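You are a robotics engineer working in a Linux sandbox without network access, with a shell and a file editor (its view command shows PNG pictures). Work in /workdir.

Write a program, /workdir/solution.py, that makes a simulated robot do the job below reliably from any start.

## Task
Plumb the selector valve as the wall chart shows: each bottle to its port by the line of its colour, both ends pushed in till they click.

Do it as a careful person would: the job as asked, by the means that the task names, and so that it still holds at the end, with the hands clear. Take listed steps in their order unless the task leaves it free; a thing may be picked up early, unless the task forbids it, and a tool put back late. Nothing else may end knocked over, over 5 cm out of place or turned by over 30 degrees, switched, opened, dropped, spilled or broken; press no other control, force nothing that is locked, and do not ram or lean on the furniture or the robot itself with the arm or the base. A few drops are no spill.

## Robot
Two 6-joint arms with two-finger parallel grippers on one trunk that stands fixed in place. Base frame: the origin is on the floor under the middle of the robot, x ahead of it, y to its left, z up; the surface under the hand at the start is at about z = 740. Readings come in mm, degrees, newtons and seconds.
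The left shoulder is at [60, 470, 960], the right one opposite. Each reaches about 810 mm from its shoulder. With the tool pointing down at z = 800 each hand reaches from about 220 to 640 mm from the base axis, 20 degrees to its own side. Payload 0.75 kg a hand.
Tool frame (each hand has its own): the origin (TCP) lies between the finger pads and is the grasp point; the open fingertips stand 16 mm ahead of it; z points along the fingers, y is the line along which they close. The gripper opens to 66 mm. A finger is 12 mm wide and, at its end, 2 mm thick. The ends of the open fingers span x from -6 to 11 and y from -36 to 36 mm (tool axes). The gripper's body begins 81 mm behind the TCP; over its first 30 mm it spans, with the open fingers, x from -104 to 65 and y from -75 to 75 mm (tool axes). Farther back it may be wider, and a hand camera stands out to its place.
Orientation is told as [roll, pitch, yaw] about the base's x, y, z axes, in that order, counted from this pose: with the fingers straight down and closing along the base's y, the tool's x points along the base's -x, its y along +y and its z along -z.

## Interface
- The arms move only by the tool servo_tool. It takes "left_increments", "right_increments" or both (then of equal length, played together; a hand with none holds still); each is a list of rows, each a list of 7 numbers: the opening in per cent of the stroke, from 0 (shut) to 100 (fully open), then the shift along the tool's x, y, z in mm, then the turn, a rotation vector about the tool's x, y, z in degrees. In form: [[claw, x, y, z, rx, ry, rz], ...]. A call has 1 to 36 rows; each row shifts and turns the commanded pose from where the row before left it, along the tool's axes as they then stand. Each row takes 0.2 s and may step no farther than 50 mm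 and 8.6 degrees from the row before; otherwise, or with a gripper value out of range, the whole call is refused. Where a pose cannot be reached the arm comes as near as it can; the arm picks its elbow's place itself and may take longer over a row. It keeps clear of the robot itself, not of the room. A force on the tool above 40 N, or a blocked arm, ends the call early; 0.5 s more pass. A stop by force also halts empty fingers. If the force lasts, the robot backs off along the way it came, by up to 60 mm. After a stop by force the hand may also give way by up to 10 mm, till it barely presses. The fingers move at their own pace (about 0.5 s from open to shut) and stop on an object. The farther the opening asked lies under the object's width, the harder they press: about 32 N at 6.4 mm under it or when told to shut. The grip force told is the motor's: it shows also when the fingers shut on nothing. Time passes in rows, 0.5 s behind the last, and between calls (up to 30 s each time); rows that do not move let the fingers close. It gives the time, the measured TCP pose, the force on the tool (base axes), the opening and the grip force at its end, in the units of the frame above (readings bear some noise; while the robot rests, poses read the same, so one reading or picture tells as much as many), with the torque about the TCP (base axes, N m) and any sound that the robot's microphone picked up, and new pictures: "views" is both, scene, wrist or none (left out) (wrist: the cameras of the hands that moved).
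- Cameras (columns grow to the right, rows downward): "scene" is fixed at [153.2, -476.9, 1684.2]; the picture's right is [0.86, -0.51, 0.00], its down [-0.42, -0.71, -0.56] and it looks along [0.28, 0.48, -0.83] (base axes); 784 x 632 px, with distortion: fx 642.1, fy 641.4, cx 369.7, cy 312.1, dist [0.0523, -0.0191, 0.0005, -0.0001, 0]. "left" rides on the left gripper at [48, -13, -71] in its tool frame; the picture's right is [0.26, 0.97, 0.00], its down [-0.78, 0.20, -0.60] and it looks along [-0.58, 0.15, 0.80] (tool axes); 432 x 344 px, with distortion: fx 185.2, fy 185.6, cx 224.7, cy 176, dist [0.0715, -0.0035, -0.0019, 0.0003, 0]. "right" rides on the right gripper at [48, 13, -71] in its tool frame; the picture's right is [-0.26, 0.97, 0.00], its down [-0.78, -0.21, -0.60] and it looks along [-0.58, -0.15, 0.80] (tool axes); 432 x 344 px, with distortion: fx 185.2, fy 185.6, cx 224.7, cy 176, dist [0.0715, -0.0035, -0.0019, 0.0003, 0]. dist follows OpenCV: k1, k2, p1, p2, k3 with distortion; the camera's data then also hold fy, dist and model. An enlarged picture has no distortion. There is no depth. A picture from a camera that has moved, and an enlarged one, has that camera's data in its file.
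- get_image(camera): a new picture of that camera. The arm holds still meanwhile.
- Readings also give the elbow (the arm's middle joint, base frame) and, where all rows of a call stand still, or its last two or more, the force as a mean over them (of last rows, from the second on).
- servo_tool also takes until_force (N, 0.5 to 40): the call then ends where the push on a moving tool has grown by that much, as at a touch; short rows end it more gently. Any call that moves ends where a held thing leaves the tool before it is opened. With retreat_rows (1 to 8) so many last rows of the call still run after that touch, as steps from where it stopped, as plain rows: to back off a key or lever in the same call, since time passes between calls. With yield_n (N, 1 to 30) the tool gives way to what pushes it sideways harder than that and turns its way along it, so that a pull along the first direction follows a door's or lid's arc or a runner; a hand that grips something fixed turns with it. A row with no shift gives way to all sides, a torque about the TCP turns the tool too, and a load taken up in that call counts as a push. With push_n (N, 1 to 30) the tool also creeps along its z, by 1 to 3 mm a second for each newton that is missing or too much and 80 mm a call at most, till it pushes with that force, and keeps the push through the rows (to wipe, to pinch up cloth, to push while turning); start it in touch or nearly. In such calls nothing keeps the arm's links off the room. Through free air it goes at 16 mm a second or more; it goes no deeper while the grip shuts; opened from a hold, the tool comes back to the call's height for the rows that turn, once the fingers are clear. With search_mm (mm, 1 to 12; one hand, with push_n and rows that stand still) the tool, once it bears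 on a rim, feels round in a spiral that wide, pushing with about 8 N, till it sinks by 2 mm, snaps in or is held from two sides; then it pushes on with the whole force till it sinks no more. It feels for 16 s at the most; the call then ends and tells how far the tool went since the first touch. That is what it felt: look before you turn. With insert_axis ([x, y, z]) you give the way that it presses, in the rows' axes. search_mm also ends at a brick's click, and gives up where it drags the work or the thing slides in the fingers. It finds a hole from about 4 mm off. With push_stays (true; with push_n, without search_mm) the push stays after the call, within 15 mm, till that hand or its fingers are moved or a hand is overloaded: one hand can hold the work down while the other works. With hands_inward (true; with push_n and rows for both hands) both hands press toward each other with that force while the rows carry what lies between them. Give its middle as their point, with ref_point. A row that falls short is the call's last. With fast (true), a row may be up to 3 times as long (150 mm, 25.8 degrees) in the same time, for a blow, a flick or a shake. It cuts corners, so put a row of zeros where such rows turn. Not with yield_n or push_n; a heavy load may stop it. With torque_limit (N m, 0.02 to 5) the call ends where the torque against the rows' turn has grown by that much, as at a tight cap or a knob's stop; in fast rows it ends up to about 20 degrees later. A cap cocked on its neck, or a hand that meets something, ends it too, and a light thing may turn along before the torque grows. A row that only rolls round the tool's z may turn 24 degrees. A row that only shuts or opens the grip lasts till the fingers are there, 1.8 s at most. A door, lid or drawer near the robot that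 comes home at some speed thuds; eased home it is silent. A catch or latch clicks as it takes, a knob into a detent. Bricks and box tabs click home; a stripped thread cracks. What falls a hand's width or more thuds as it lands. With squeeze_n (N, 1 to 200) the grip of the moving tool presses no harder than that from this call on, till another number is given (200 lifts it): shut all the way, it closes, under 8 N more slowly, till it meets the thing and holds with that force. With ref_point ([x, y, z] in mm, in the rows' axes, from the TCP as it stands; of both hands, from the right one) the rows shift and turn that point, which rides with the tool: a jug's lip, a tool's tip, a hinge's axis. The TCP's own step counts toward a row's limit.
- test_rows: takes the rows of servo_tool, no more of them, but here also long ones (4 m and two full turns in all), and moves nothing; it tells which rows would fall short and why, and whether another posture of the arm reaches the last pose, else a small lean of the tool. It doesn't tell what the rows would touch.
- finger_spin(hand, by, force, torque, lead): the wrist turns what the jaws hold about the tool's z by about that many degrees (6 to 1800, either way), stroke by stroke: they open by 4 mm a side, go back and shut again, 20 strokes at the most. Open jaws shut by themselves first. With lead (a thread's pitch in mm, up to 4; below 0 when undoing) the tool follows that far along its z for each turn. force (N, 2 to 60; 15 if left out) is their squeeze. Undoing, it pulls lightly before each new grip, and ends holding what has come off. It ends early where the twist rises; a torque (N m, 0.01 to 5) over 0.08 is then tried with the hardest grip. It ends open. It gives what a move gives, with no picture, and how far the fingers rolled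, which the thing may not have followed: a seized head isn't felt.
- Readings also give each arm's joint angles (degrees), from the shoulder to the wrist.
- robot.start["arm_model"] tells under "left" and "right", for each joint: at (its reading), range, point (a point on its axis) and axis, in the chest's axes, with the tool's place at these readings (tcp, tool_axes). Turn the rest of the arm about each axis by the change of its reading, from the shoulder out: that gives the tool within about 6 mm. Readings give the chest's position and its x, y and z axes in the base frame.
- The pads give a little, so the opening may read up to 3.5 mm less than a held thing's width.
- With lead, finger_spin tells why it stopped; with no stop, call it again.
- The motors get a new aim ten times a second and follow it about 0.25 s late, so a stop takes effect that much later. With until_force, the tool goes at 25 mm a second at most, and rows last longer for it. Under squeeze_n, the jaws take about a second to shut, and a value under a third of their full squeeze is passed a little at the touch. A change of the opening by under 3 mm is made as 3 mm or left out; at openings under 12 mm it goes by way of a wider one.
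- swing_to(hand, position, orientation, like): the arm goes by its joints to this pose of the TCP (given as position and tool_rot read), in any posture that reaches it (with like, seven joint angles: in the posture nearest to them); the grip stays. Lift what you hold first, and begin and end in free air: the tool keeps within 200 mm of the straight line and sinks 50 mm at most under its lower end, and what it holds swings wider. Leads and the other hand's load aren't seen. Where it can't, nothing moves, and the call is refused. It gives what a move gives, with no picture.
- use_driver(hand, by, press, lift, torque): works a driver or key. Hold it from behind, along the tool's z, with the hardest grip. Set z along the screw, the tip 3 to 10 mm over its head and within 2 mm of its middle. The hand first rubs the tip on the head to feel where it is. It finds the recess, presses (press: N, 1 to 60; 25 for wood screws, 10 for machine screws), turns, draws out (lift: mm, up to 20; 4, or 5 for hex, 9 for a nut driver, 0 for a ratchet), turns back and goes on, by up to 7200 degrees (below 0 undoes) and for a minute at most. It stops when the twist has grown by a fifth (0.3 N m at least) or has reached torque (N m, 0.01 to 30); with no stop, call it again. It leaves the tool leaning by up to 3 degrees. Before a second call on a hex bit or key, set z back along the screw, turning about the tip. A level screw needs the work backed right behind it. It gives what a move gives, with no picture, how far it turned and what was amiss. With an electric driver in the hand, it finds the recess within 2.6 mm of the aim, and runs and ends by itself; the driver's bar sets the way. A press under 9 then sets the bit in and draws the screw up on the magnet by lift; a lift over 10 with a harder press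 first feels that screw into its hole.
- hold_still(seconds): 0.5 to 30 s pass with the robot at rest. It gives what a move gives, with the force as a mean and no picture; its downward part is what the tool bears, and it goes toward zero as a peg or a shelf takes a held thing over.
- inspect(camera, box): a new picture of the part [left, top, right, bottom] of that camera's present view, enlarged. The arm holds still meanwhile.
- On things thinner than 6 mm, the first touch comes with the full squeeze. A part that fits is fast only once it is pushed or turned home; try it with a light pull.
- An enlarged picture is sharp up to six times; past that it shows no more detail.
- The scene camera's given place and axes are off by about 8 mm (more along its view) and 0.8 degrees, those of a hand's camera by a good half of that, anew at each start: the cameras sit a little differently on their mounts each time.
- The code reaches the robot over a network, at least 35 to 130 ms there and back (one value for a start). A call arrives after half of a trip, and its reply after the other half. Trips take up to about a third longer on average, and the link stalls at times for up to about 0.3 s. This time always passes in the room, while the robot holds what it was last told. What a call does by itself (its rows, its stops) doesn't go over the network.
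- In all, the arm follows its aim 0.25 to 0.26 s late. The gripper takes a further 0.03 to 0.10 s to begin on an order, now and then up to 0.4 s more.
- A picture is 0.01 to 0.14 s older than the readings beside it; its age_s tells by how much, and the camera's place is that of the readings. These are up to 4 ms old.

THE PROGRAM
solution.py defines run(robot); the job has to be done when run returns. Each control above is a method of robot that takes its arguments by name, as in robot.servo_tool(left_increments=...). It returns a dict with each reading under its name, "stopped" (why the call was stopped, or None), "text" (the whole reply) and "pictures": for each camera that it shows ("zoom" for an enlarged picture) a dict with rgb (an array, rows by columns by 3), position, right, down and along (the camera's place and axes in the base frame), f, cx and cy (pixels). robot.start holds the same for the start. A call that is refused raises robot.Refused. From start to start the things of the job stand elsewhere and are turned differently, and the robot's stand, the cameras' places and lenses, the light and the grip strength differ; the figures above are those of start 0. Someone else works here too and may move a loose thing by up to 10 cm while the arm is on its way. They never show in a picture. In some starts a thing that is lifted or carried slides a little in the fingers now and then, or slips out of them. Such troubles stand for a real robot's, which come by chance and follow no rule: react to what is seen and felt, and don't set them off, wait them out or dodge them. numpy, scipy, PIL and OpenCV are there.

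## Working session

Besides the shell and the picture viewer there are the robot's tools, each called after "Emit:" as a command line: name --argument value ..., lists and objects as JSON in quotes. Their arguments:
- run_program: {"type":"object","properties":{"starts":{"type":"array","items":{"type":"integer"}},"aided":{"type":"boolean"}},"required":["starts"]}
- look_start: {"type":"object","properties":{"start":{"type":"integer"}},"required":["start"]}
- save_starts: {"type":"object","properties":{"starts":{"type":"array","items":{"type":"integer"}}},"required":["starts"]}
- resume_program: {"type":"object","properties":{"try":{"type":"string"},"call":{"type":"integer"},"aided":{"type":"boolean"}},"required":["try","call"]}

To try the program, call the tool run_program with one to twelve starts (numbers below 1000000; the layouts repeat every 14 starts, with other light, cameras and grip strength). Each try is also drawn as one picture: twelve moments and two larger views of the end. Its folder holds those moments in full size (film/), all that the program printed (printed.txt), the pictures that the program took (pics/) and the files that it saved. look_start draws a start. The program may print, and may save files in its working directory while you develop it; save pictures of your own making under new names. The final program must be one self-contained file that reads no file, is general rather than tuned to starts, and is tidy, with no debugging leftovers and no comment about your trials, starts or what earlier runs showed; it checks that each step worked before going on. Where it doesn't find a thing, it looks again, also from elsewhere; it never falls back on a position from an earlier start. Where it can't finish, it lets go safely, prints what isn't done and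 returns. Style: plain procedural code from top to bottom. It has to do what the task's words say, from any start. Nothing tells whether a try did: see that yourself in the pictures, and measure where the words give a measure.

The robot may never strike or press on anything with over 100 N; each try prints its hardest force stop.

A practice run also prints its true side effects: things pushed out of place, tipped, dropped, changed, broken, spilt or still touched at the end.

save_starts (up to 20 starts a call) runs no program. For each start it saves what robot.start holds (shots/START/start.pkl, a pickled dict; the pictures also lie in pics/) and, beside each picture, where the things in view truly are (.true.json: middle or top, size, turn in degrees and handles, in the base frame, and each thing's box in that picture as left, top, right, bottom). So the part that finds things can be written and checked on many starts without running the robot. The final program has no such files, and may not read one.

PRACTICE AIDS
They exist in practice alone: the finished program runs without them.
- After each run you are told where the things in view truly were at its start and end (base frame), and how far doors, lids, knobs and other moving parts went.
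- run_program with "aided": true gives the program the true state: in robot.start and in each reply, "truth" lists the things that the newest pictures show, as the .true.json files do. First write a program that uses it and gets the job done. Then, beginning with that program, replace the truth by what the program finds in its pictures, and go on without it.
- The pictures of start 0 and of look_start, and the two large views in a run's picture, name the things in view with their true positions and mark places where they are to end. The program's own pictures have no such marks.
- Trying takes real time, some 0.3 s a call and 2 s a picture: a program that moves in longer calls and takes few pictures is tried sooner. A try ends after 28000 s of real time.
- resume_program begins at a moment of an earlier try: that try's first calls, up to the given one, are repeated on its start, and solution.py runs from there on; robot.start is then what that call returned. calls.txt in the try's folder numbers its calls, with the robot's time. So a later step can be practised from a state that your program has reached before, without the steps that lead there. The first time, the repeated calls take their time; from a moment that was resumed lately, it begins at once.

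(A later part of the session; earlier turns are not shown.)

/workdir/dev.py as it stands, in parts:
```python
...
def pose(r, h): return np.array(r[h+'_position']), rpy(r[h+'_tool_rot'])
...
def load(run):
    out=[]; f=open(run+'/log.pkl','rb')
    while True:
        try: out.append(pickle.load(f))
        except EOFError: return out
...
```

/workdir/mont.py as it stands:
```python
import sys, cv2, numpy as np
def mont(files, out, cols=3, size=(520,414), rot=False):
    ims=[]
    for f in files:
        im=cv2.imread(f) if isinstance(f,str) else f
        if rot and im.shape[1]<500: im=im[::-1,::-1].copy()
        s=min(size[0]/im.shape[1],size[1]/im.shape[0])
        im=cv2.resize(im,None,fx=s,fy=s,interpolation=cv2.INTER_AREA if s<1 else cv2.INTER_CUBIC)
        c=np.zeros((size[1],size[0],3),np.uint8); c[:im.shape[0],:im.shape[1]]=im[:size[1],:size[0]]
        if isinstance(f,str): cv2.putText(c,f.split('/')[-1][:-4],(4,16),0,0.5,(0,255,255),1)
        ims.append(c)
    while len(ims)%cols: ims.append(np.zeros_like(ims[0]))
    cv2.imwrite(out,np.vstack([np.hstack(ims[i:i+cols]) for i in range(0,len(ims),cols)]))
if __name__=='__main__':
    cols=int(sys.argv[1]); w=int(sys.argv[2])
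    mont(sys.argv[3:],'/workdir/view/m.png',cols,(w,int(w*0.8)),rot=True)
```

Emit:
run_program --starts '[0]' --aided true

```text
start 0: the program ran to its end; ended at 74 s after 60 calls; force stops 0; side effects: none; picture: runs/003_start0/film.png
truly, at the start (base frame, mm): green line middle [237.0, 9.0, 743.0]; green connector middle [227.0, 250.0, 747.0], turned -2.0 degrees; red line middle [272.0, -30.0, 743.0]; red connector middle [261.0, 210.0, 747.0], turned -10.0 degrees; red connector middle [283.0, -271.0, 747.0], turned -3.0 degrees; purple line middle [327.0, -22.0, 743.0]; purple connector middle [325.0, 219.0, 747.0], turned -7.0 degrees; purple connector middle [328.0, -263.0, 747.0], turned -4.0 degrees; yellow line middle [358.0, -55.0, 743.0]; yellow connector middle [356.0, 186.0, 747.0], turned -7.0 degrees; yellow connector middle [359.0, -295.0, 747.0], turned -6.0 degrees; blue line middle [395.0, -23.0, 743.0]; blue connector middle [392.0, 218.0, 747.0], turned -5.0 degrees; blue connector middle [397.0, -263.0, 747.0], turned -6.0 degrees; bottle station middle [538.0, 138.0, 826.0], turned -62.0 degrees; selector valve middle [601.0, -161.0, 797.0], turned -83.0 degrees
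truly, at the end (base frame, mm): green line middle [237.0, 9.0, 743.0]; green connector middle [227.0, 250.0, 747.0], turned -2.0 degrees; red line middle [272.0, -30.0, 743.0]; red connector middle [261.0, 210.0, 747.0], turned -10.0 degrees; red connector middle [283.0, -271.0, 747.0], turned -3.0 degrees; purple line middle [327.0, -22.0, 743.0]; purple connector middle [325.0, 219.0, 747.0], turned -7.0 degrees; purple connector middle [328.0, -263.0, 747.0], turned -4.0 degrees; yellow line middle [358.0, -55.0, 743.0]; yellow connector middle [356.0, 186.0, 747.0], turned -7.0 degrees; yellow connector middle [359.0, -295.0, 747.0], turned -6.0 degrees; blue line middle [395.0, -23.0, 743.0]; blue connector middle [392.0, 218.0, 747.0], turned -5.0 degrees; blue connector middle [397.0, -263.0, 747.0], turned -6.0 degrees; bottle station middle [538.0, 138.0, 826.0], turned -62.0 degrees; selector valve middle [601.0, -161.0, 797.0], turned -83.0 degrees
, -30, 7.0] -> [497.1, -231.0, 838.8] [-0.6, -28.7, 7.4] [4.5, 3.5, -1.4] None [33.8, 25.1, 0.0, 104.8, -29.0, 27.3, 49.8] 33
42 go right [ 499. -234.  820.] [0, -30, 7.0] -> [500.8, -229.5, 829.4] [0.5, -30.7, 6.9] [0.9, 0.9, 2.1] None [33.7, 26.3, 0.0, 105.9, -33.8, 23.4, 55.0] 34
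43 go right [ 512. -172.  820.] [0, -30, 7.0] -> [510.8, -173.8, 823.4] [0.2, -30.2, 7.1] [-4.4, -4.2, 1.2] None [38.9, 33.1, 0.0, 94.5, -31.8, 29.9, 56.4] 35
44 go right [ 512. -172.  780.] [0, -30, 7.0] -> [512.6, -172.9, 785.6] [0.3, -30.3, 6.6] [-0.7, -1.2, 2.2] None [38.9, 37.9, 0.0, 94.4, -37.1, 26.0, 62.7] 36
45 go right [ 482. -176.  780.] [0, -30, 7.0] -> [479.6, -179.5, 768.2] [-1.0, -28.8, 7.3] [5.4, 3.6, -2.9] None [41.0, 36.7, 0.0, 100.9, -43.0, 24.3, 70.8] 37
46 go right [ 482. -176.  820.] [0, -30, 7.0] -> [479.1, -178.7, 806.7] [-0.7, -28.8, 7.2] [1.7, 1.0, -3.5] None [41.1, 31.6, 0.0, 101.0, -36.2, 28.2, 63.3] 39
47 go right [ 422. -183.  870.] [0, -10, 7.0] -> [418.0, -184.1, 856.7] [-1.0, -8.6, 7.4] [-1.2, -0.6, -1.9] None [41.1, 24.3, 0.0, 96.7, -7.1, 52.6, 37.7] 40
48 go right [ 422. -183.  870.] [0, -45, 7.0] -> [423.3, -183.2, 863.1] [-0.6, -44.2, 7.2] [2.9, 3.9, -2.3] None [50.3, 17.9, 0.0, 119.4, -76.2, 29.8, 108.3] 41
49 go right [ 413. -104.  870.] [0, -30, -28.0] -> [413.7, -104.7, 874.4] [0.1, -30.2, -27.9] [-3.0, -5.9, 0.7] None [57.3, 34.2, 0.0, 81.0, -33.2, 65.9, 99.2] 43
50 go right [ 432. -262.  870.] [0, -30, 42.0] -> [431.2, -260.4, 863.9] [0.7, -29.4, 42.0] [3.8, 2.0, -2.4] None [25.4, 10.6, 0.0, 122.7, 25.6, 20.4, -38.8] 44
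51 go right [ 353. -191.  940.] [0, -20, 7.0] -> [352.4, -194.4, 932.9] [-0.9, -19.4, 7.3] [0.3, -0.8, -3.3] None [50.1, 4.6, 0.0, 111.7, -17.6, 51.2, 52.4] 46
52 go right [ 353. -191.  940.] [0, 0, 7.0] -> [351.5, -191.5, 943.2] [0.3, -0.5, 7.1] [-3.1, -2.6, -1.2] None [43.7, 11.5, 0.0, 97.8, 0.0, 70.1, 36.5] 47
54 go right [ 353. -191.  940.] [0, 0, 7.0] -> [351.5, -191.5, 943.6] [0.2, -0.3, 7.1] [-3.3, -3.5, -1.8] None [43.7, 11.6, 0.0, 97.6, 0.0, 70.5, 36.5] 48
56 go right [ 353. -191.  940.] [0, 0, 7.0] -> [351.8, -191.3, 943.7] [0.4, -0.3, 7.2] [-1.7, -2.6, -0.2] None [43.6, 11.6, 0.0, 97.6, 0.2, 70.5, 36.3] 49
58 go right [ 353. -191.  940.] [0, 0, 7.0] -> [352.1, -191.3, 943.7] [0.4, -0.4, 7.2] [-2.5, -2.7, -0.4] None [43.6, 11.6, 0.0, 97.5, 0.1, 70.4, 36.3] 50
60 go right [ 370. -196. 1009.] [0, 0, 0] -> [369.2, -195.6, 1004.1] [-0.5, 0.7, 0.5] [-1.2, -1.5, -3.3] None [41.5, 11.6, 0.0, 85.7, 0.1, 83.5, 41.0] 51
```

```bash
cd /workdir/runs/003_start0/pics; python3 /workdir/mont.py 4 400 001_left.png 002_zoom.png 003_zoom.png 004_zoom.png 031_right.png 032_zoom.png 033_zoom.png 034_zoom.png 023_zoom.png 025_zoom.png 026_left.png 027_zoom.png
```

```text
[ WARN:0@0.031] global loadsave.cpp:275 findDecoder imread_('031_right.png'): can't open/read file: check file path/integrity
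Traceback (most recent call last):
  File "/workdir/mont.py", line 16, in <module>
    mont(sys.argv[3:],'/workdir/view/m.png',cols,(w,int(w*0.8)),rot=True)
    ~~~~^^^^^^^^^^^^^^^^^^^^^^^^^^^^^^^^^^^^^^^^^^^^^^^^^^^^^^^^^^^^^^^^^
  File "/workdir/mont.py", line 6, in mont
    if rot and im.shape[1]<500: im=im[::-1,::-1].copy()
               ^^^^^^^^
AttributeError: 'NoneType' object has no attribute 'shape'
```

View /workdir/view/m.png

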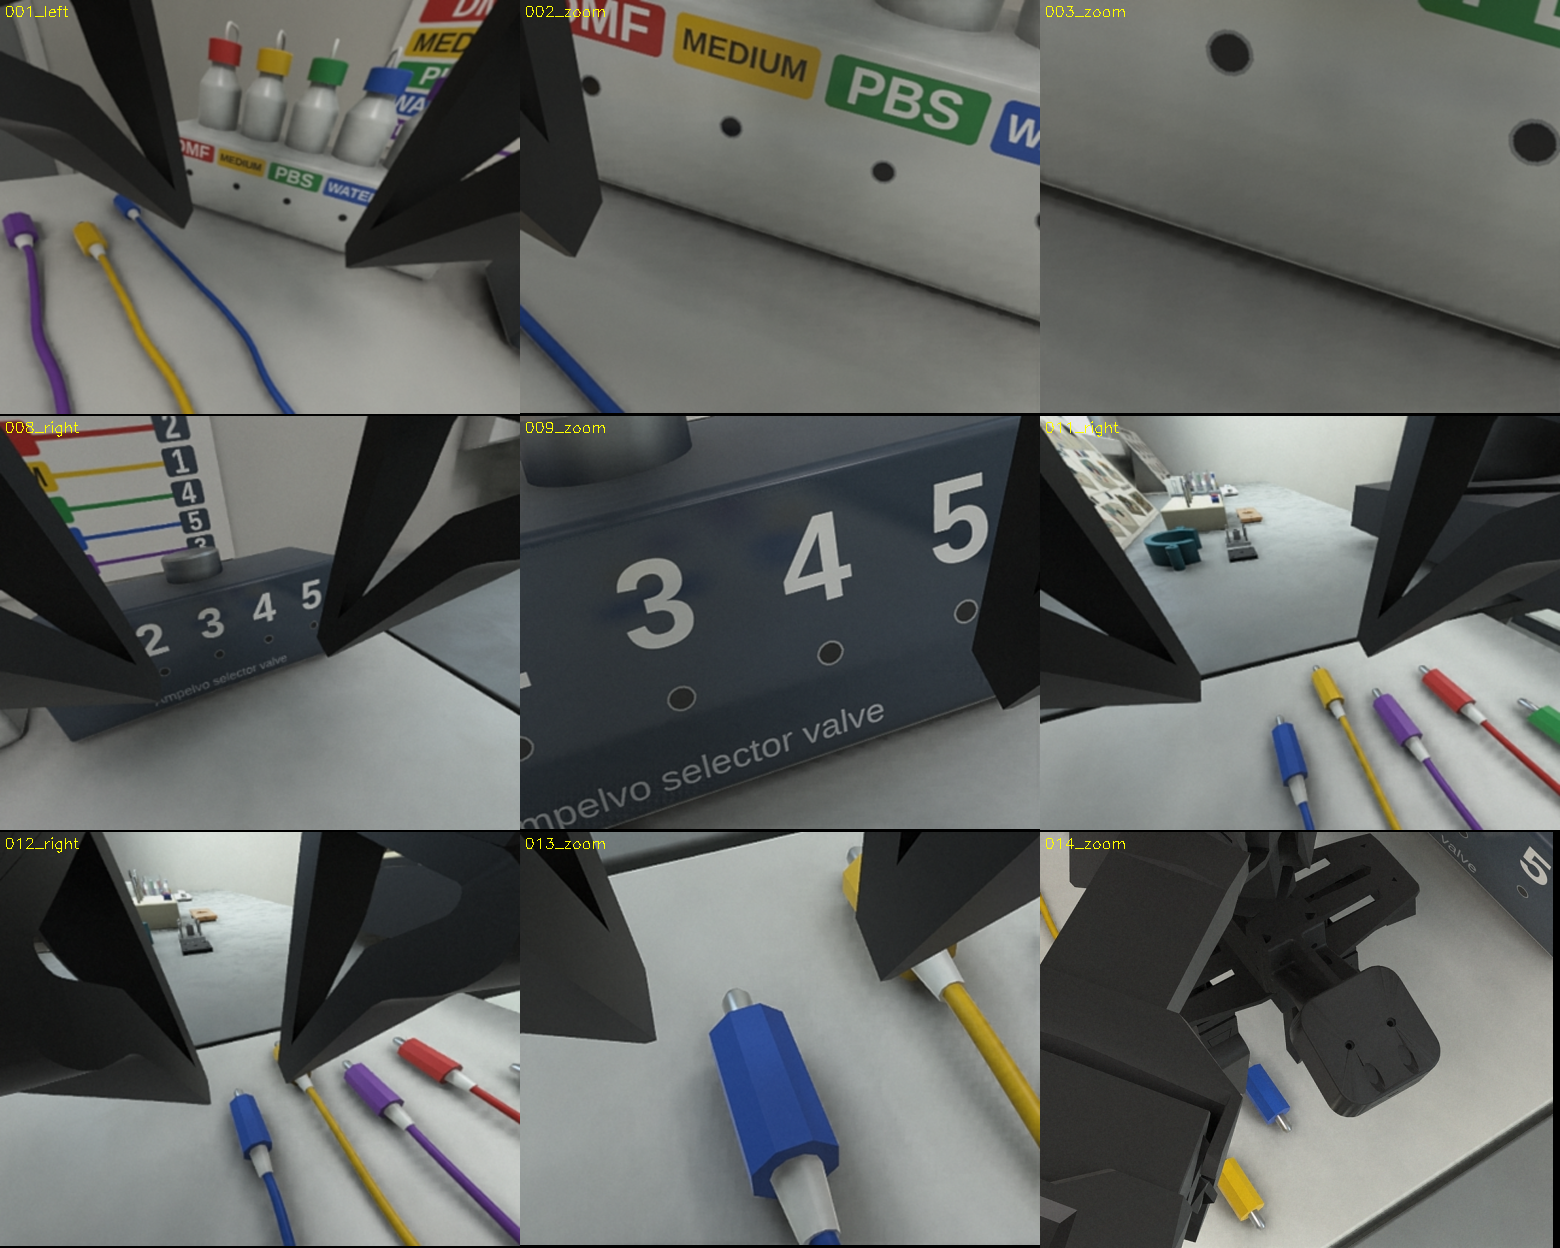

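```bash
cd /workdir/runs/003_start0/pics; ls *.png | tr '\n' ' ' | sed 's/.png//g'; python3 /workdir/mont.py 4 360 001_left.png 002_zoom.png 003_zoom.png 004_zoom.png 031_*.png 032_*.png 033_zoom.png 034_zoom.png 023_zoom.png 025_zoom.png 026_left.png 027_zoom.png 2>&1 | tail -1
```

```text
000_left 000_right 000_scene 001_left 002_zoom 003_zoom 004_zoom 005_zoom 006_zoom 007_zoom 008_left 009_left 011_left 012_left 013_left 015_left 016_left 017_left 018_left 020_left 021_left 022_left 024_left 025_left 027_left 028_zoom 029_left 030_zoom 031_left 032_zoom 033_left 035_zoom 037_right 038_zoom 039_zoom 040_zoom 041_zoom 042_zoom 043_zoom 044_right 046_right 047_right 048_right 050_right 051_right 052_right 053_right 055_right 056_right 057_right 059_right 060_right 062_right 063_right 064_zoom 065_right 067_zoom 068_right 069_zoom 070_right 071_zoom AttributeError: 'NoneType' object has no attribute 'shape'
```

```bash
cd /workdir; cat >> dev.py <<'EOF'
import glob
def pics_of(run):
    """all pictures of a run in order: list of (call index, camera, picture dict, reply)"""
    log=load(run); files=sorted(glob.glob(run+'/pics/*.png')); out=[]
    groups={}
    for f in files: groups.setdefault(os.path.basename(f)[:3],[]).append(f)
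    keys=sorted(groups); k=0
    for i,(name,kw,r) in enumerate(log):
        if not r['pictures']: continue
        for cam,p in r['pictures'].items():
            p=dict(p); p['file']=f'{run}/pics/{keys[k]}_{cam}.png'
            out.append((i,cam,p,r))
        k+=1
    return out
def rgb(p):
    p['rgb']=cv2.imread(p['file'])[:,:,::-1].copy(); return p
EOF
cd /workdir/runs/003_start0/pics; python3 /workdir/mont.py 4 360 001_left.png 002_zoom.png 003_zoom.png 004_zoom.png 037_*.png 038_*.png 039_zoom.png 040_zoom.png 028_zoom.png 030_zoom.png 031_left.png 032_zoom.png 2>&1 | tail -1
```

```text
(no output)
```

View /workdir/view/m.png

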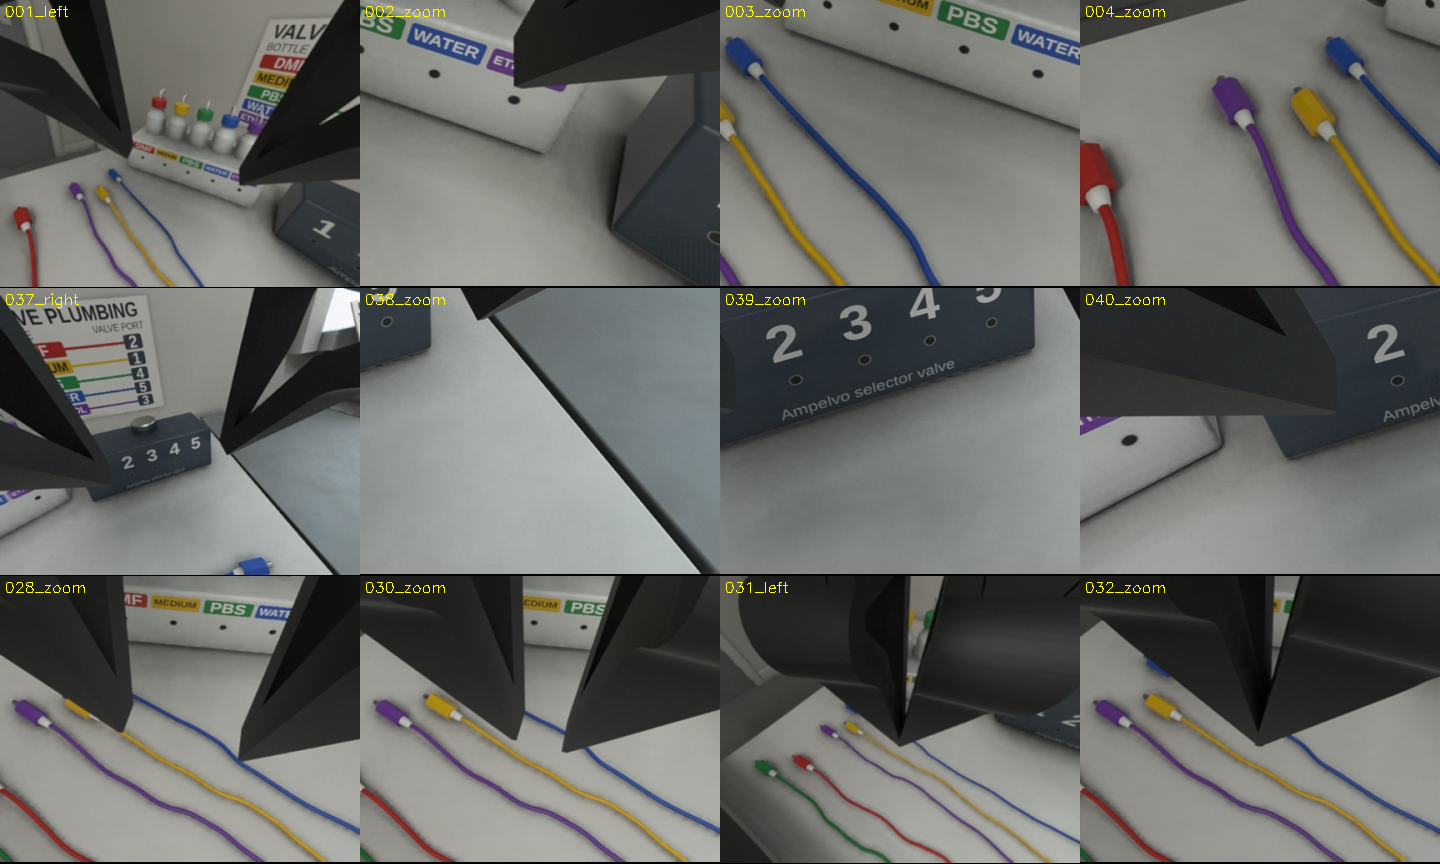

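```bash
cd /workdir; cat > geo.py <<'EOF'
from dev import *
def camR(p):
    R=np.array([p['right'],p['down'],p['along']],float).T
    u,_,vt=np.linalg.svd(R); return u@vt
def proj_c(p,X):
    X=np.asarray(X,float); z=np.maximum(X[...,2],1e-3); x=X[...,0]/z; y=X[...,1]/z
    if 'dist' in p:
        k1,k2,p1,p2,k3=p['dist']; r2=np.minimum(x*x+y*y,6); g=1+k1*r2+k2*r2*r2+k3*r2**3
        x,y=x*g+2*p1*x*y+p2*(r2+2*x*x), y*g+p1*(r2+2*y*y)+2*p2*x*y
    return np.stack([p['f']*x+p['cx'],p.get('fy',p['f'])*y+p['cy']],-1)
def proj(p,X): return proj_c(p,(np.asarray(X)-p['position'])@camR(p))
def face_axes(yaw):
    a=np.radians(yaw); n=np.array([np.cos(a),np.sin(a),0]); return np.array([[n[1],-n[0],0],[0,0,1],-n]).T
def rect(p,Rc,tc,u0=-150,u1=150,v0=-15,v1=110,s=3):
    U,V=np.meshgrid(np.arange(u0,u1,1/s),np.arange(v1,v0,-1/s))
    X=U[...,None]*Rc[:,0]+V[...,None]*Rc[:,1]+tc
    m=proj_c(p,X).astype(np.float32)
    return cv2.remap(p['rgb'],m[...,0],m[...,1],cv2.INTER_CUBIC)
EOF
cat > t1.py <<'EOF'
from geo import *
P=pics_of('runs/003_start0')
ims=[]
for h,c,yaw in (('left',[538,138],28),('right',[601,-161],7)):
    A=face_axes(yaw); F=np.array([*c,740.])+50*A[:,2]
    sel=[x for x in P if x[1]==h and x[0]>0]
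    for k in (1,2,8,10,12,13):
        p=rgb(sel[k][2]); R=camR(p)
        ims.append(rect(p,R.T@A,R.T@(F-p['position']),s=1.7)[:,:,::-1])
cv2.imwrite('view/m.png',np.vstack([np.hstack(ims[i:i+3]) for i in range(0,12,3)]))
EOF
python3 t1.py
```

```text
(no output)
```

View /workdir/view/m.png

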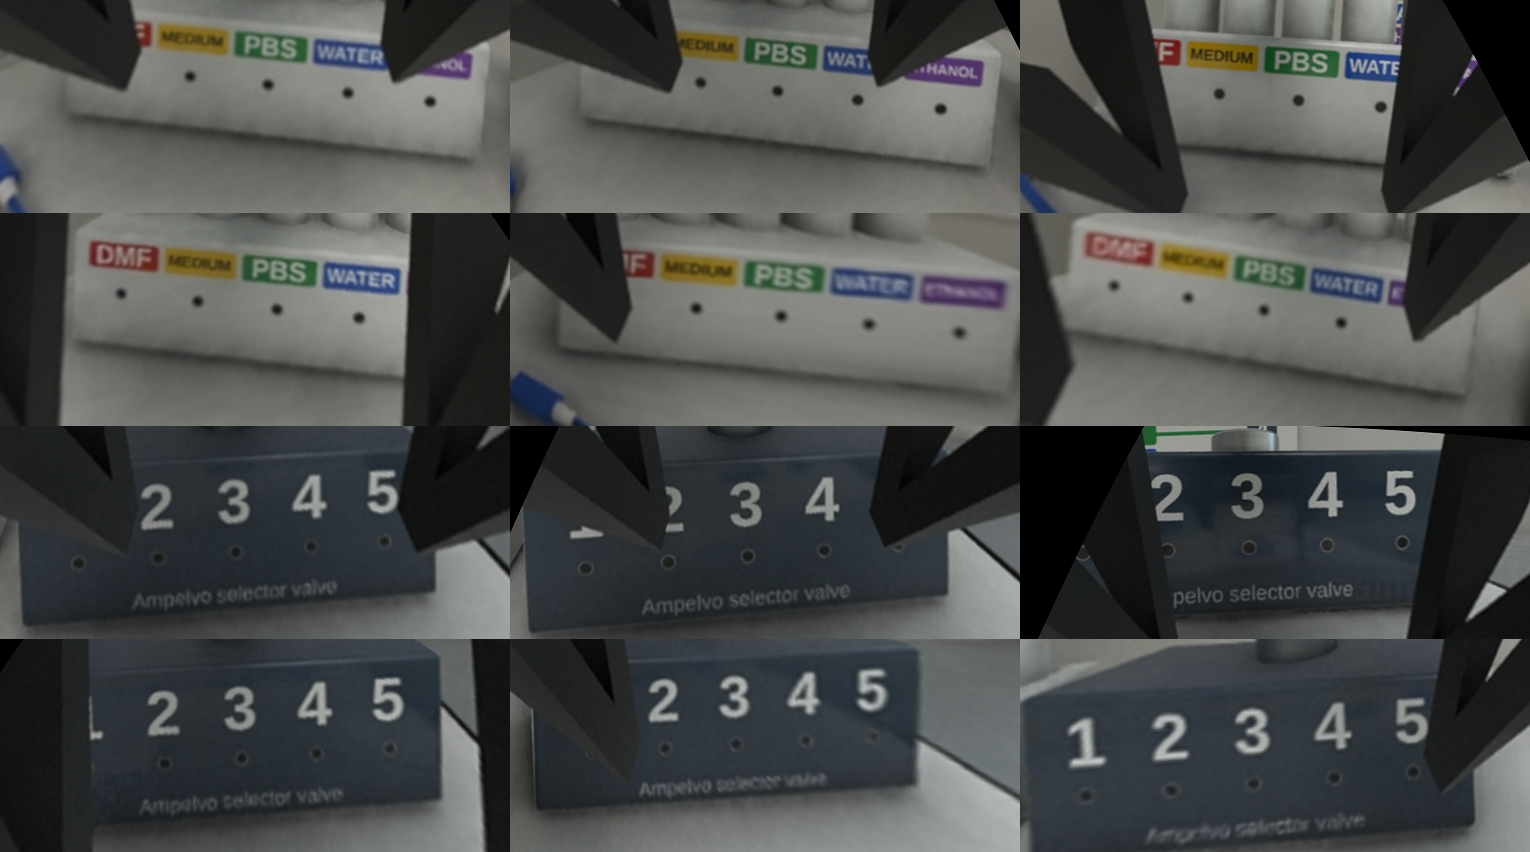

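```bash
cd /workdir; cat > t1.py <<'EOF'
from geo import *
import json
ims=[]
for s,name in ((0,'bottle station'),(4,'bottle station'),(10,'bottle station'),(9,'selector valve'),(0,'selector valve'),(4,'selector valve'),(3,'bottle station'),(5,'bottle station'),(5,'selector valve')):
    d=pickle.load(open(f'shots/{s}/start.pkl','rb')); T={}
    for c in ('scene','left','right'):
        for t in json.load(open(f'shots/{s}/pics/000_{c}.true.json'))['things']: T[t['name']]=t
    t=T[name]; A=face_axes(t['yaw']+90); F=np.array([*t['centre'][:2],740.])+50*A[:,2]
    p=d['pictures']['scene']; R=camR(p)
    ims.append(rect(p,R.T@A,R.T@(F-p['position']),u0=-170,u1=170,v0=-40,v1=130,s=1.5)[:,:,::-1])
cv2.imwrite('view/m.png',np.vstack([np.hstack(ims[i:i+3]) for i in range(0,9,3)]))
EOF
python3 t1.py
```

```text
Traceback (most recent call last):
  File "/workdir/t1.py", line 8, in <module>
    t=T[name]; A=face_axes(t['yaw']+90); F=np.array([*t['centre'][:2],740.])+50*A[:,2]
      ~^^^^^^
KeyError: 'bottle station'
```

View /workdir/view/m.png

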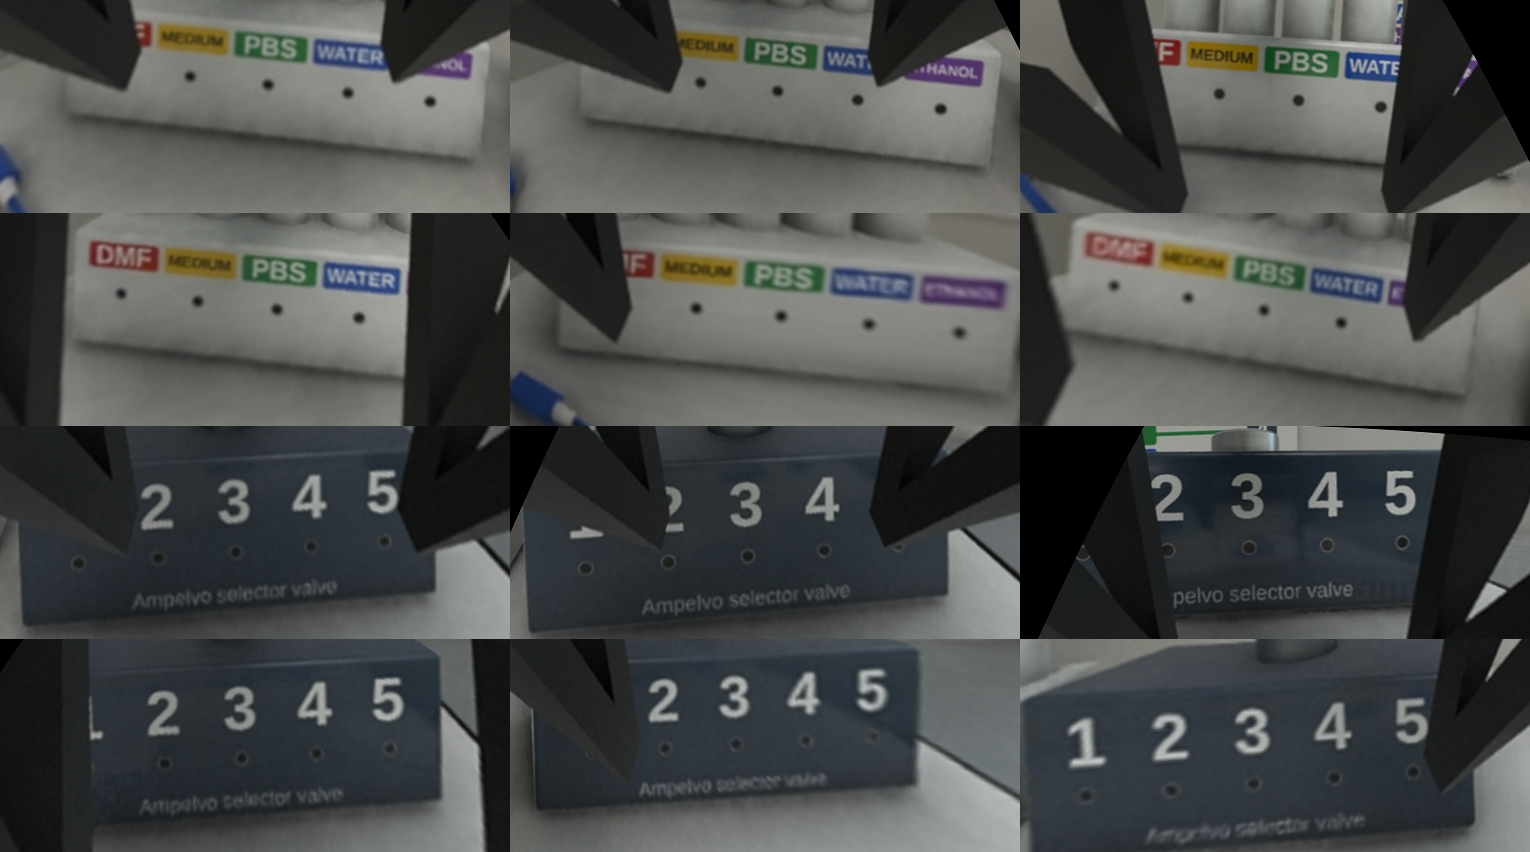

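```bash
cd /workdir; rm view/m.png; cat > t1.py <<'EOF'
from geo import *
import json
ims=[]
for s in range(14):
    d=pickle.load(open(f'shots/{s}/start.pkl','rb')); T={}
    for c in ('scene','left','right'):
        for t in json.load(open(f'shots/{s}/pics/000_{c}.true.json'))['things']: T[t['name']]=t
    for name in ('bottle station','selector valve'):
        if name not in T: continue
        t=T[name]; A=face_axes(t['yaw']+90); F=np.array([*t['centre'][:2],740.])+50*A[:,2]
        p=d['pictures']['scene']; R=camR(p); v=p['position']-F; c=v@A[:,2]/np.linalg.norm(v)
        ims.append((c,s,name,rect(p,R.T@A,R.T@(F-p['position']),u0=-170,u1=170,v0=-40,v1=130,s=1.5)[:,:,::-1]))
ims.sort(key=lambda x:-x[0]); print([x[:3] for x in ims[:6]]); ims=[x[3] for x in ims[:6]]
cv2.imwrite('view/m.png',np.vstack([np.hstack(ims[i:i+3]) for i in range(0,6,3)]))
EOF
python3 t1.py
```

```text
[(np.float64(0.49649025000892755), 0, 'bottle station'), (np.float64(0.44551574909931213), 5, 'selector valve'), (np.float64(0.417027525796101), 3, 'selector valve'), (np.float64(0.40443570243583754), 0, 'selector valve'), (np.float64(0.3004132180093726), 2, 'bottle station'), (np.float64(0.28120817662821884), 1, 'bottle station')]
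```

View /workdir/view/m.png

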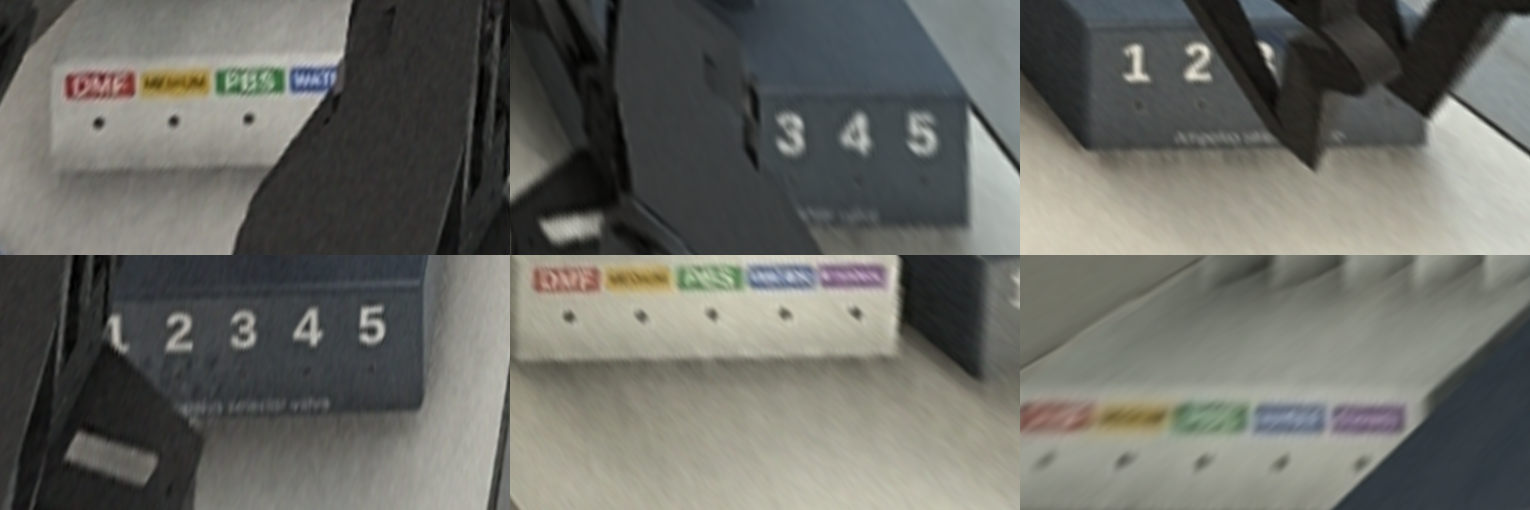

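```bash
cd /workdir; cat > t2.py <<'EOF'
from geo import *
from scipy.optimize import least_squares
P=pics_of('runs/003_start0')
S=3.0; U0,U1,V0,V1=-160,160,-25,125
def touv(x,y): return np.array([U0+x/S,V1-y/S])
def feats(im,kind):
    im=im.astype(np.float32); g=im.mean(2); out=[]
    if kind=='s':
        ch=(im.max(2)-im.min(2))/(im.max(2)+20)
        m=(ch>0.22).astype(np.uint8)
        for c in cv2.findContours(m,cv2.RETR_EXTERNAL,cv2.CHAIN_APPROX_NONE)[0]:
            h=cv2.convexHull(c); M=cv2.moments(h); (cx,cy),(w,hh),a=cv2.minAreaRect(h)
            w,hh=max(w,hh)/S,min(w,hh)/S
            if 41<w<53 and 13<hh<24 and M['m00']/S/S>0.93*w*hh: out.append(('m',touv(M['m10']/M['m00'],M['m01']/M['m00']),(w,hh)))
    else:
        bg=cv2.medianBlur(g.astype(np.uint8),61).astype(np.float32)
        n,lab,st,ce=cv2.connectedComponentsWithStats((g>1.7*bg+5).astype(np.uint8))
        for i in range(1,n):
            if 14<st[i,2]/S<25 and 24<st[i,3]/S<33: out.append(('m',touv(*ce[i]),(st[i,2]/S,st[i,3]/S,st[i,4]/S/S)))
    r=np.hypot(*np.mgrid[-18:19,-18:19])/S
    T=np.where(r<3.3,0,1.0) if kind=='s' else np.where(r<3.0,-0.6,np.where(r<4,1,0))
    T=cv2.GaussianBlur(T.astype(np.float32),(0,0),1.5)
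    c=cv2.matchTemplate(g,T,cv2.TM_CCOEFF_NORMED)
    for y,x in zip(*np.nonzero((c>0.7)&(c==cv2.dilate(c,np.ones((15,15)))))):
        if 0<y<c.shape[0]-1 and 0<x<c.shape[1]-1:
            dx=0.5*(c[y,x-1]-c[y,x+1])/(c[y,x-1]-2*c[y,x]+c[y,x+1]); dy=0.5*(c[y-1,x]-c[y+1,x])/(c[y-1,x]-2*c[y,x]+c[y+1,x])
            out.append(('h',touv(x+18+dx,y+18+dy),c[y,x]))
    return out
res={}
for h,c,yaw,kind,pitch,hv,mv in (('left',[538,138],28,'s',50,33,59),('right',[601,-161],7,'v',44,36,66)):
    A=face_axes(yaw); F=np.array([*c,740.])+50*A[:,2]
    sel=[x for x in P if x[1]==h and x[0]>0][:15]
    model={('h',i):np.array([(i-2)*pitch,hv,0.]) for i in range(5)}; model.update({('m',i):np.array([(i-2)*pitch,mv,0.]) for i in range(5)})
    views=[]
    for k,(ci,cam,p,r) in enumerate(sel):
        rgb(p); R=camR(p); Rc,tc=R.T@A,R.T@(F-p['position']); Rc0,tc0=Rc,tc
        for it in range(3):
            fs=feats(rect(p,Rc,tc,U0,U1,V0,V1,S),kind); obs={}
            for t,uv,info in fs:
                for key,X in model.items():
                    if key[0]==t and abs(uv[0]-X[0])<(20 if it==0 else 4) and abs(uv[1]-X[1])<(24 if it==0 else 4): obs[key]=(proj_c(p,Rc@[*uv,0]+tc),info)
            if len(obs)<4: break
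            def f(x):
                Rr=Rot.from_rotvec(x[:3]).as_matrix()@Rc0
                return np.r_[np.concatenate([proj_c(p,Rr@model[k]+tc0+x[3:])-o[0] for k,o in obs.items()]),x[:3]*3]
            x=least_squares(f,np.zeros(6),loss='soft_l1',f_scale=0.5).x; Rc=Rot.from_rotvec(x[:3]).as_matrix()@Rc0; tc=tc0+x[3:]
        print(h,k,len(obs),''.join(a+str(b) for a,b in sorted(obs)))
        if len(obs)>=6: views.append([p,r,Rc,tc,obs])
    def mk(x):
        m={}
        for i in range(5):
            m['h',i]=np.array([(i-2)*pitch,hv,0.]); m['m',i]=np.array([(i-2)*pitch+x[i],mv+x[5+i],0.])
        return m
    def F_(x):
        m=mk(x); out=[x[:10]*0.01]
        for j,(p,r,Rc,tc,obs) in enumerate(views):
            y=x[10+6*j:16+6*j]; Rr=Rot.from_rotvec(y[:3]).as_matrix()@Rc
            out+=[proj_c(p,Rr@m[k]+tc+y[3:])-o[0] for k,o in obs.items()]
        return np.concatenate(out)
    s=least_squares(F_,np.zeros(10+6*len(views)),loss='soft_l1',f_scale=0.3); x=s.x
    print('marks du',x[:5].round(2),'v-hv',(x[5:10]+mv-hv).round(2),'rms',np.sqrt(np.mean(s.fun**2)))
    ims=[]
    for j,v in enumerate(views):
        y=x[10+6*j:16+6*j]; v[2]=Rot.from_rotvec(y[:3]).as_matrix()@v[2]; v[3]=v[3]+y[3:]
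        p,r,Rc,tc,obs=v; Rt=A@Rc.T; pt=F-Rt@tc; R=camR(p)
        print(r[h+'_joint angles'],'rot err base',Rot.from_matrix(Rt@R.T).as_rotvec(degrees=True).round(1),'pos',(pt-p['position']).round(1))
        ims.append(rect(p,Rc,tc,-150,150,-10,110,5))
    res[h]=(views,mk(x),A,F)
    cv2.imwrite(f'view/face_{h}.png',np.percentile(np.array(ims),70,axis=0).astype(np.uint8)[:,:,::-1])
pickle.dump(res,open('ba.pkl','wb'))
cv2.imwrite('view/m.png',np.vstack([cv2.imread(f'view/face_{h}.png') for h in res]))
EOF
python3 t2.py
```

```text
left 0 0 
left 1 3 h3h4m3
left 2 6 h1h2h3h4m1m2
left 3 5 h0h1h3m0m1
left 4 3 h3h4m3
left 5 3 h3h4m3
left 6 4 h1h2m1m2
left 7 3 h1h2m2
left 8 5 h1h2h3m1m2
left 9 4 h1h2m1m2
left 10 7 h0h1h2h3m0m1m3
left 11 2 h4m3
left 12 7 h1h2h3h4m1m3m4
left 13 3 h2h3m3
left 14 3 h3h4m3
marks du [-0.55  0.2  -0.06  0.47  1.58] v-hv [22.91 22.52 21.77 23.   23.09] rms 0.14766126716554087
[55.8, 41.4, 0.0, 70.9, -32.1, 67.1, 96.8] rot err base [  3.  -14.6   3. ] pos [-30.7 -11.1 -55.2]
[56.4, 40.8, 0.0, 68.9, -10.5, 71.9, 87.4] rot err base [-0.5 -5.8  4.6] pos [-17.4  -6.7 -32.4]
[61.5, 18.4, 0.0, 110.8, -39.5, 40.4, 82.5] rot err base [-1.9 -4.9  2.8] pos [-15.4  -0.1 -36.4]
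right 0 4 h1h2h3h4
right 1 8 h0h1h2h3h4m1m2m3
right 2 6 h0h1h2h3m2m3
right 3 8 h0h1h2h3h4m0m1m2
right 4 3 h3h4m3
right 5 3 h3h4m3
right 6 5 h0h2h3m2m3
right 7 4 h2h3m2m3
right 8 7 h2h3h4m1m2m3m4
right 9 4 h2h3m2m3
right 10 6 h1h2h3h4m1m2
right 11 3 h2h3h4
right 12 4 h1h2h3m1
right 13 7 h0h1h2h3h4m0m1
right 14 6 h0h1h2h3m0m1
marks du [-0.    0.06  0.63  0.84 -0.11] v-hv [27.45 28.24 28.54 28.12 28.82] rms 0.06326176836470859
[43.9, 19.0, 0.0, 105.0, -31.0, 35.5, 59.3] rot err base [ 1.6 -0.2 -3.2] pos [ 4.3 -5.2 -4.4]
[40.7, 27.4, 0.0, 97.7, -30.6, 33.2, 56.2] rot err base [ 1.7 -1.  -3.4] pos [ 4.6 -5.  -5.6]
[46.4, 33.4, 0.0, 87.0, -30.1, 39.5, 59.2] rot err base [ 1.8 -0.1 -2.9] pos [ 6.5 -4.8 -3.5]
[41.0, 36.7, 0.0, 100.9, -43.0, 24.3, 70.8] rot err base [ 1.5 -2.3 -3.4] pos [  8.5  -6.1 -10.6]
[41.1, 24.3, 0.0, 96.7, -7.1, 52.6, 37.7] rot err base [ 1.7  0.5 -3. ] pos [ 4.4 -2.  -5.3]
[25.4, 10.6, 0.0, 122.7, 25.6, 20.4, -38.8] rot err base [ 2.6 -1.4 -3. ] pos [ 1.3 -0.4 -7.4]
[50.1, 4.6, 0.0, 111.7, -17.6, 51.2, 52.4] rot err base [ 1.7 -0.  -2.8] pos [-2.8 -3.  -6.8]
```

```bash
cd /workdir; rm -f view/m.png; cat > t3.py <<'EOF'
from geo import *
import json
def ld(f):
    p=json.load(open(f+'.json')); p['position']=np.array(p['position']); p['rgb']=cv2.imread(f+'.png')[:,:,::-1].copy(); return p
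ims=[]
for f,c in (('runs/002_start0/pics/014_zoom',[397,-263]),('runs/002_start0/pics/014_zoom',[359,-295]),('runs/002_start0/pics/011_right',[397,-263])):
    p=ld(f); R=camR(p); A=np.array([[0,-1,0],[1,0,0],[0,0,1.]]).T
    im=rect(p,R.T@A,R.T@(np.array([*c,746.5])-p['position']),-45,55,-30,30,10)[:,:,::-1].copy()
    for x in range(0,1000,50): cv2.line(im,(x,0),(x,15),(0,0,255),1)
    ims.append(im)
cv2.imwrite('view/m.png',np.vstack(ims[:2]))
EOF
python3 t3.py
```

```text
(no output)
```

View /workdir/view/m.png

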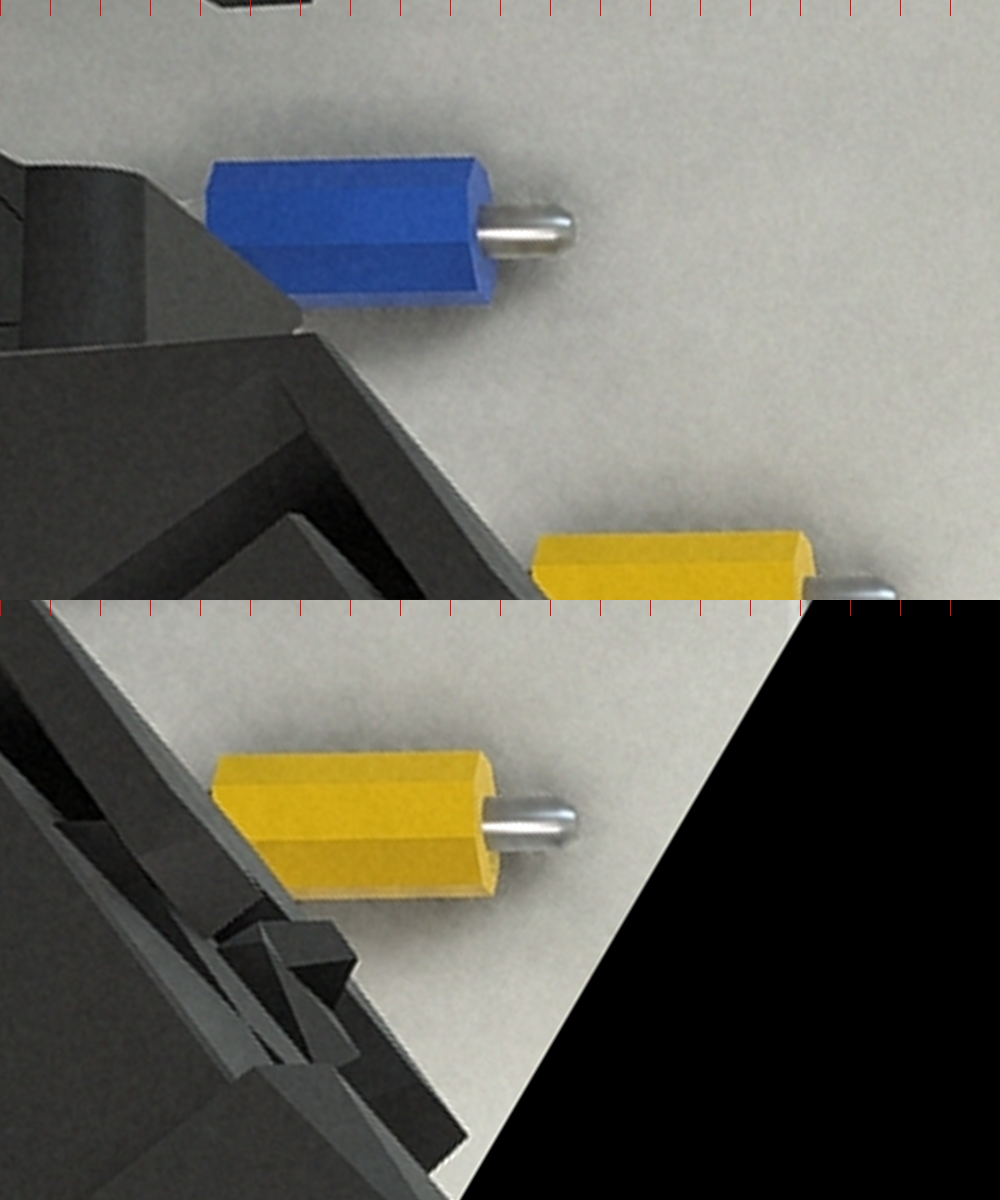

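```bash
cd /workdir; rm -f view/m.png; cat > t4.py <<'EOF'
from geo import *
def tips(p,r,h,dbg=None):
    pt,Rt=pose(r,h); R=camR(p); Rm=Rt.T@R; tm=Rt.T@(p['position']-pt); G=r[h+'_finger_gap']
    out=[]
    for s in (-1,1):
        # rectify on the plane z=15 of the tool
        S=10; Y,X=np.meshgrid(np.arange(-12,12,1/S)+s*G/2,np.arange(-10,22,1/S))
        Pc=(np.stack([X,Y,np.full_like(X,15)],-1)-tm)@Rm
        m=proj_c(p,Pc).astype(np.float32); im=cv2.remap(p['rgb'],m[...,0],m[...,1],cv2.INTER_CUBIC,borderMode=cv2.BORDER_REPLICATE)
        g=cv2.GaussianBlur(im.max(2).astype(np.float32),(0,0),1.5)
        th=0.5*(np.percentile(g[-40:],70)+np.percentile(g[:60,:100] if s<0 else g[:60,-100:],50))
        n,lab=cv2.connectedComponents((g<th).astype(np.uint8)); l=lab[10,10 if s<0 else -10]
        sc=np.where(lab==l,X-0.5*s*Y,-1e9); i=np.unravel_index(sc.argmax(),sc.shape)
        out.append(np.array([X[i],Y[i],15])-tm)
        if dbg is not None: im=im.copy(); cv2.circle(im,(i[1],i[0]),3,(255,0,0)); dbg.append(im[:,:,::-1])
    return tm,G,out
P=pics_of('runs/003_start0'); dbg=[]
for h in ('left','right'):
    for ci,cam,p,r in P:
        if cam=='zoom' and P and ci in ((23,25,27,29) if h=='left' else (53,55,57,59)):
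            tm,G,o=tips(rgb(p),r,h,dbg); print(h,tm.round(1),G,(o[0]+tm).round(2),(o[1]+tm).round(2),'sep',round(o[1][1]-o[0][1],2))
cv2.imwrite('view/m.png',cv2.resize(np.vstack([np.hstack(dbg[:8]),np.hstack(dbg[8:16])]),None,fx=0.7,fy=0.7))
for s in range(14):
    d=pickle.load(open(f'shots/{s}/start.pkl','rb'))
    for h in ('left','right'):
        tm,G,o=tips(d['pictures'][h],d,h); print(s,h,tm.round(1),((o[0]+o[1])/2+tm).round(1),'sep',round(o[1][1]-o[0][1],1), round(o[1][0]-o[0][0],1), d['pictures'][h]['f'],end=' | ')
    print()
EOF
python3 t4.py
```

```text
Traceback (most recent call last):
  File "/workdir/t4.py", line 21, in <module>
    tm,G,o=tips(rgb(p),r,h,dbg); print(h,tm.round(1),G,(o[0]+tm).round(2),(o[1]+tm).round(2),'sep',round(o[1][1]-o[0][1],2))
           ~~~~^^^^^^^^^^^^^^^^
  File "/workdir/t4.py", line 3, in tips
    pt,Rt=pose(r,h); R=camR(p); Rm=Rt.T@R; tm=Rt.T@(p['position']-pt); G=r[h+'_finger_gap']
          ~~~~^^^^^
  File "/workdir/dev.py", line 5, in pose
    def pose(r, h): return np.array(r[h+'_position']), rpy(r[h+'_tool_rot'])
                                    ~^^^^^^^^^^^^^^^
KeyError: 'left_position'
```

View /workdir/view/m.png

```text
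The path /workdir/view/m.png does not exist. Please provide a valid path.
```

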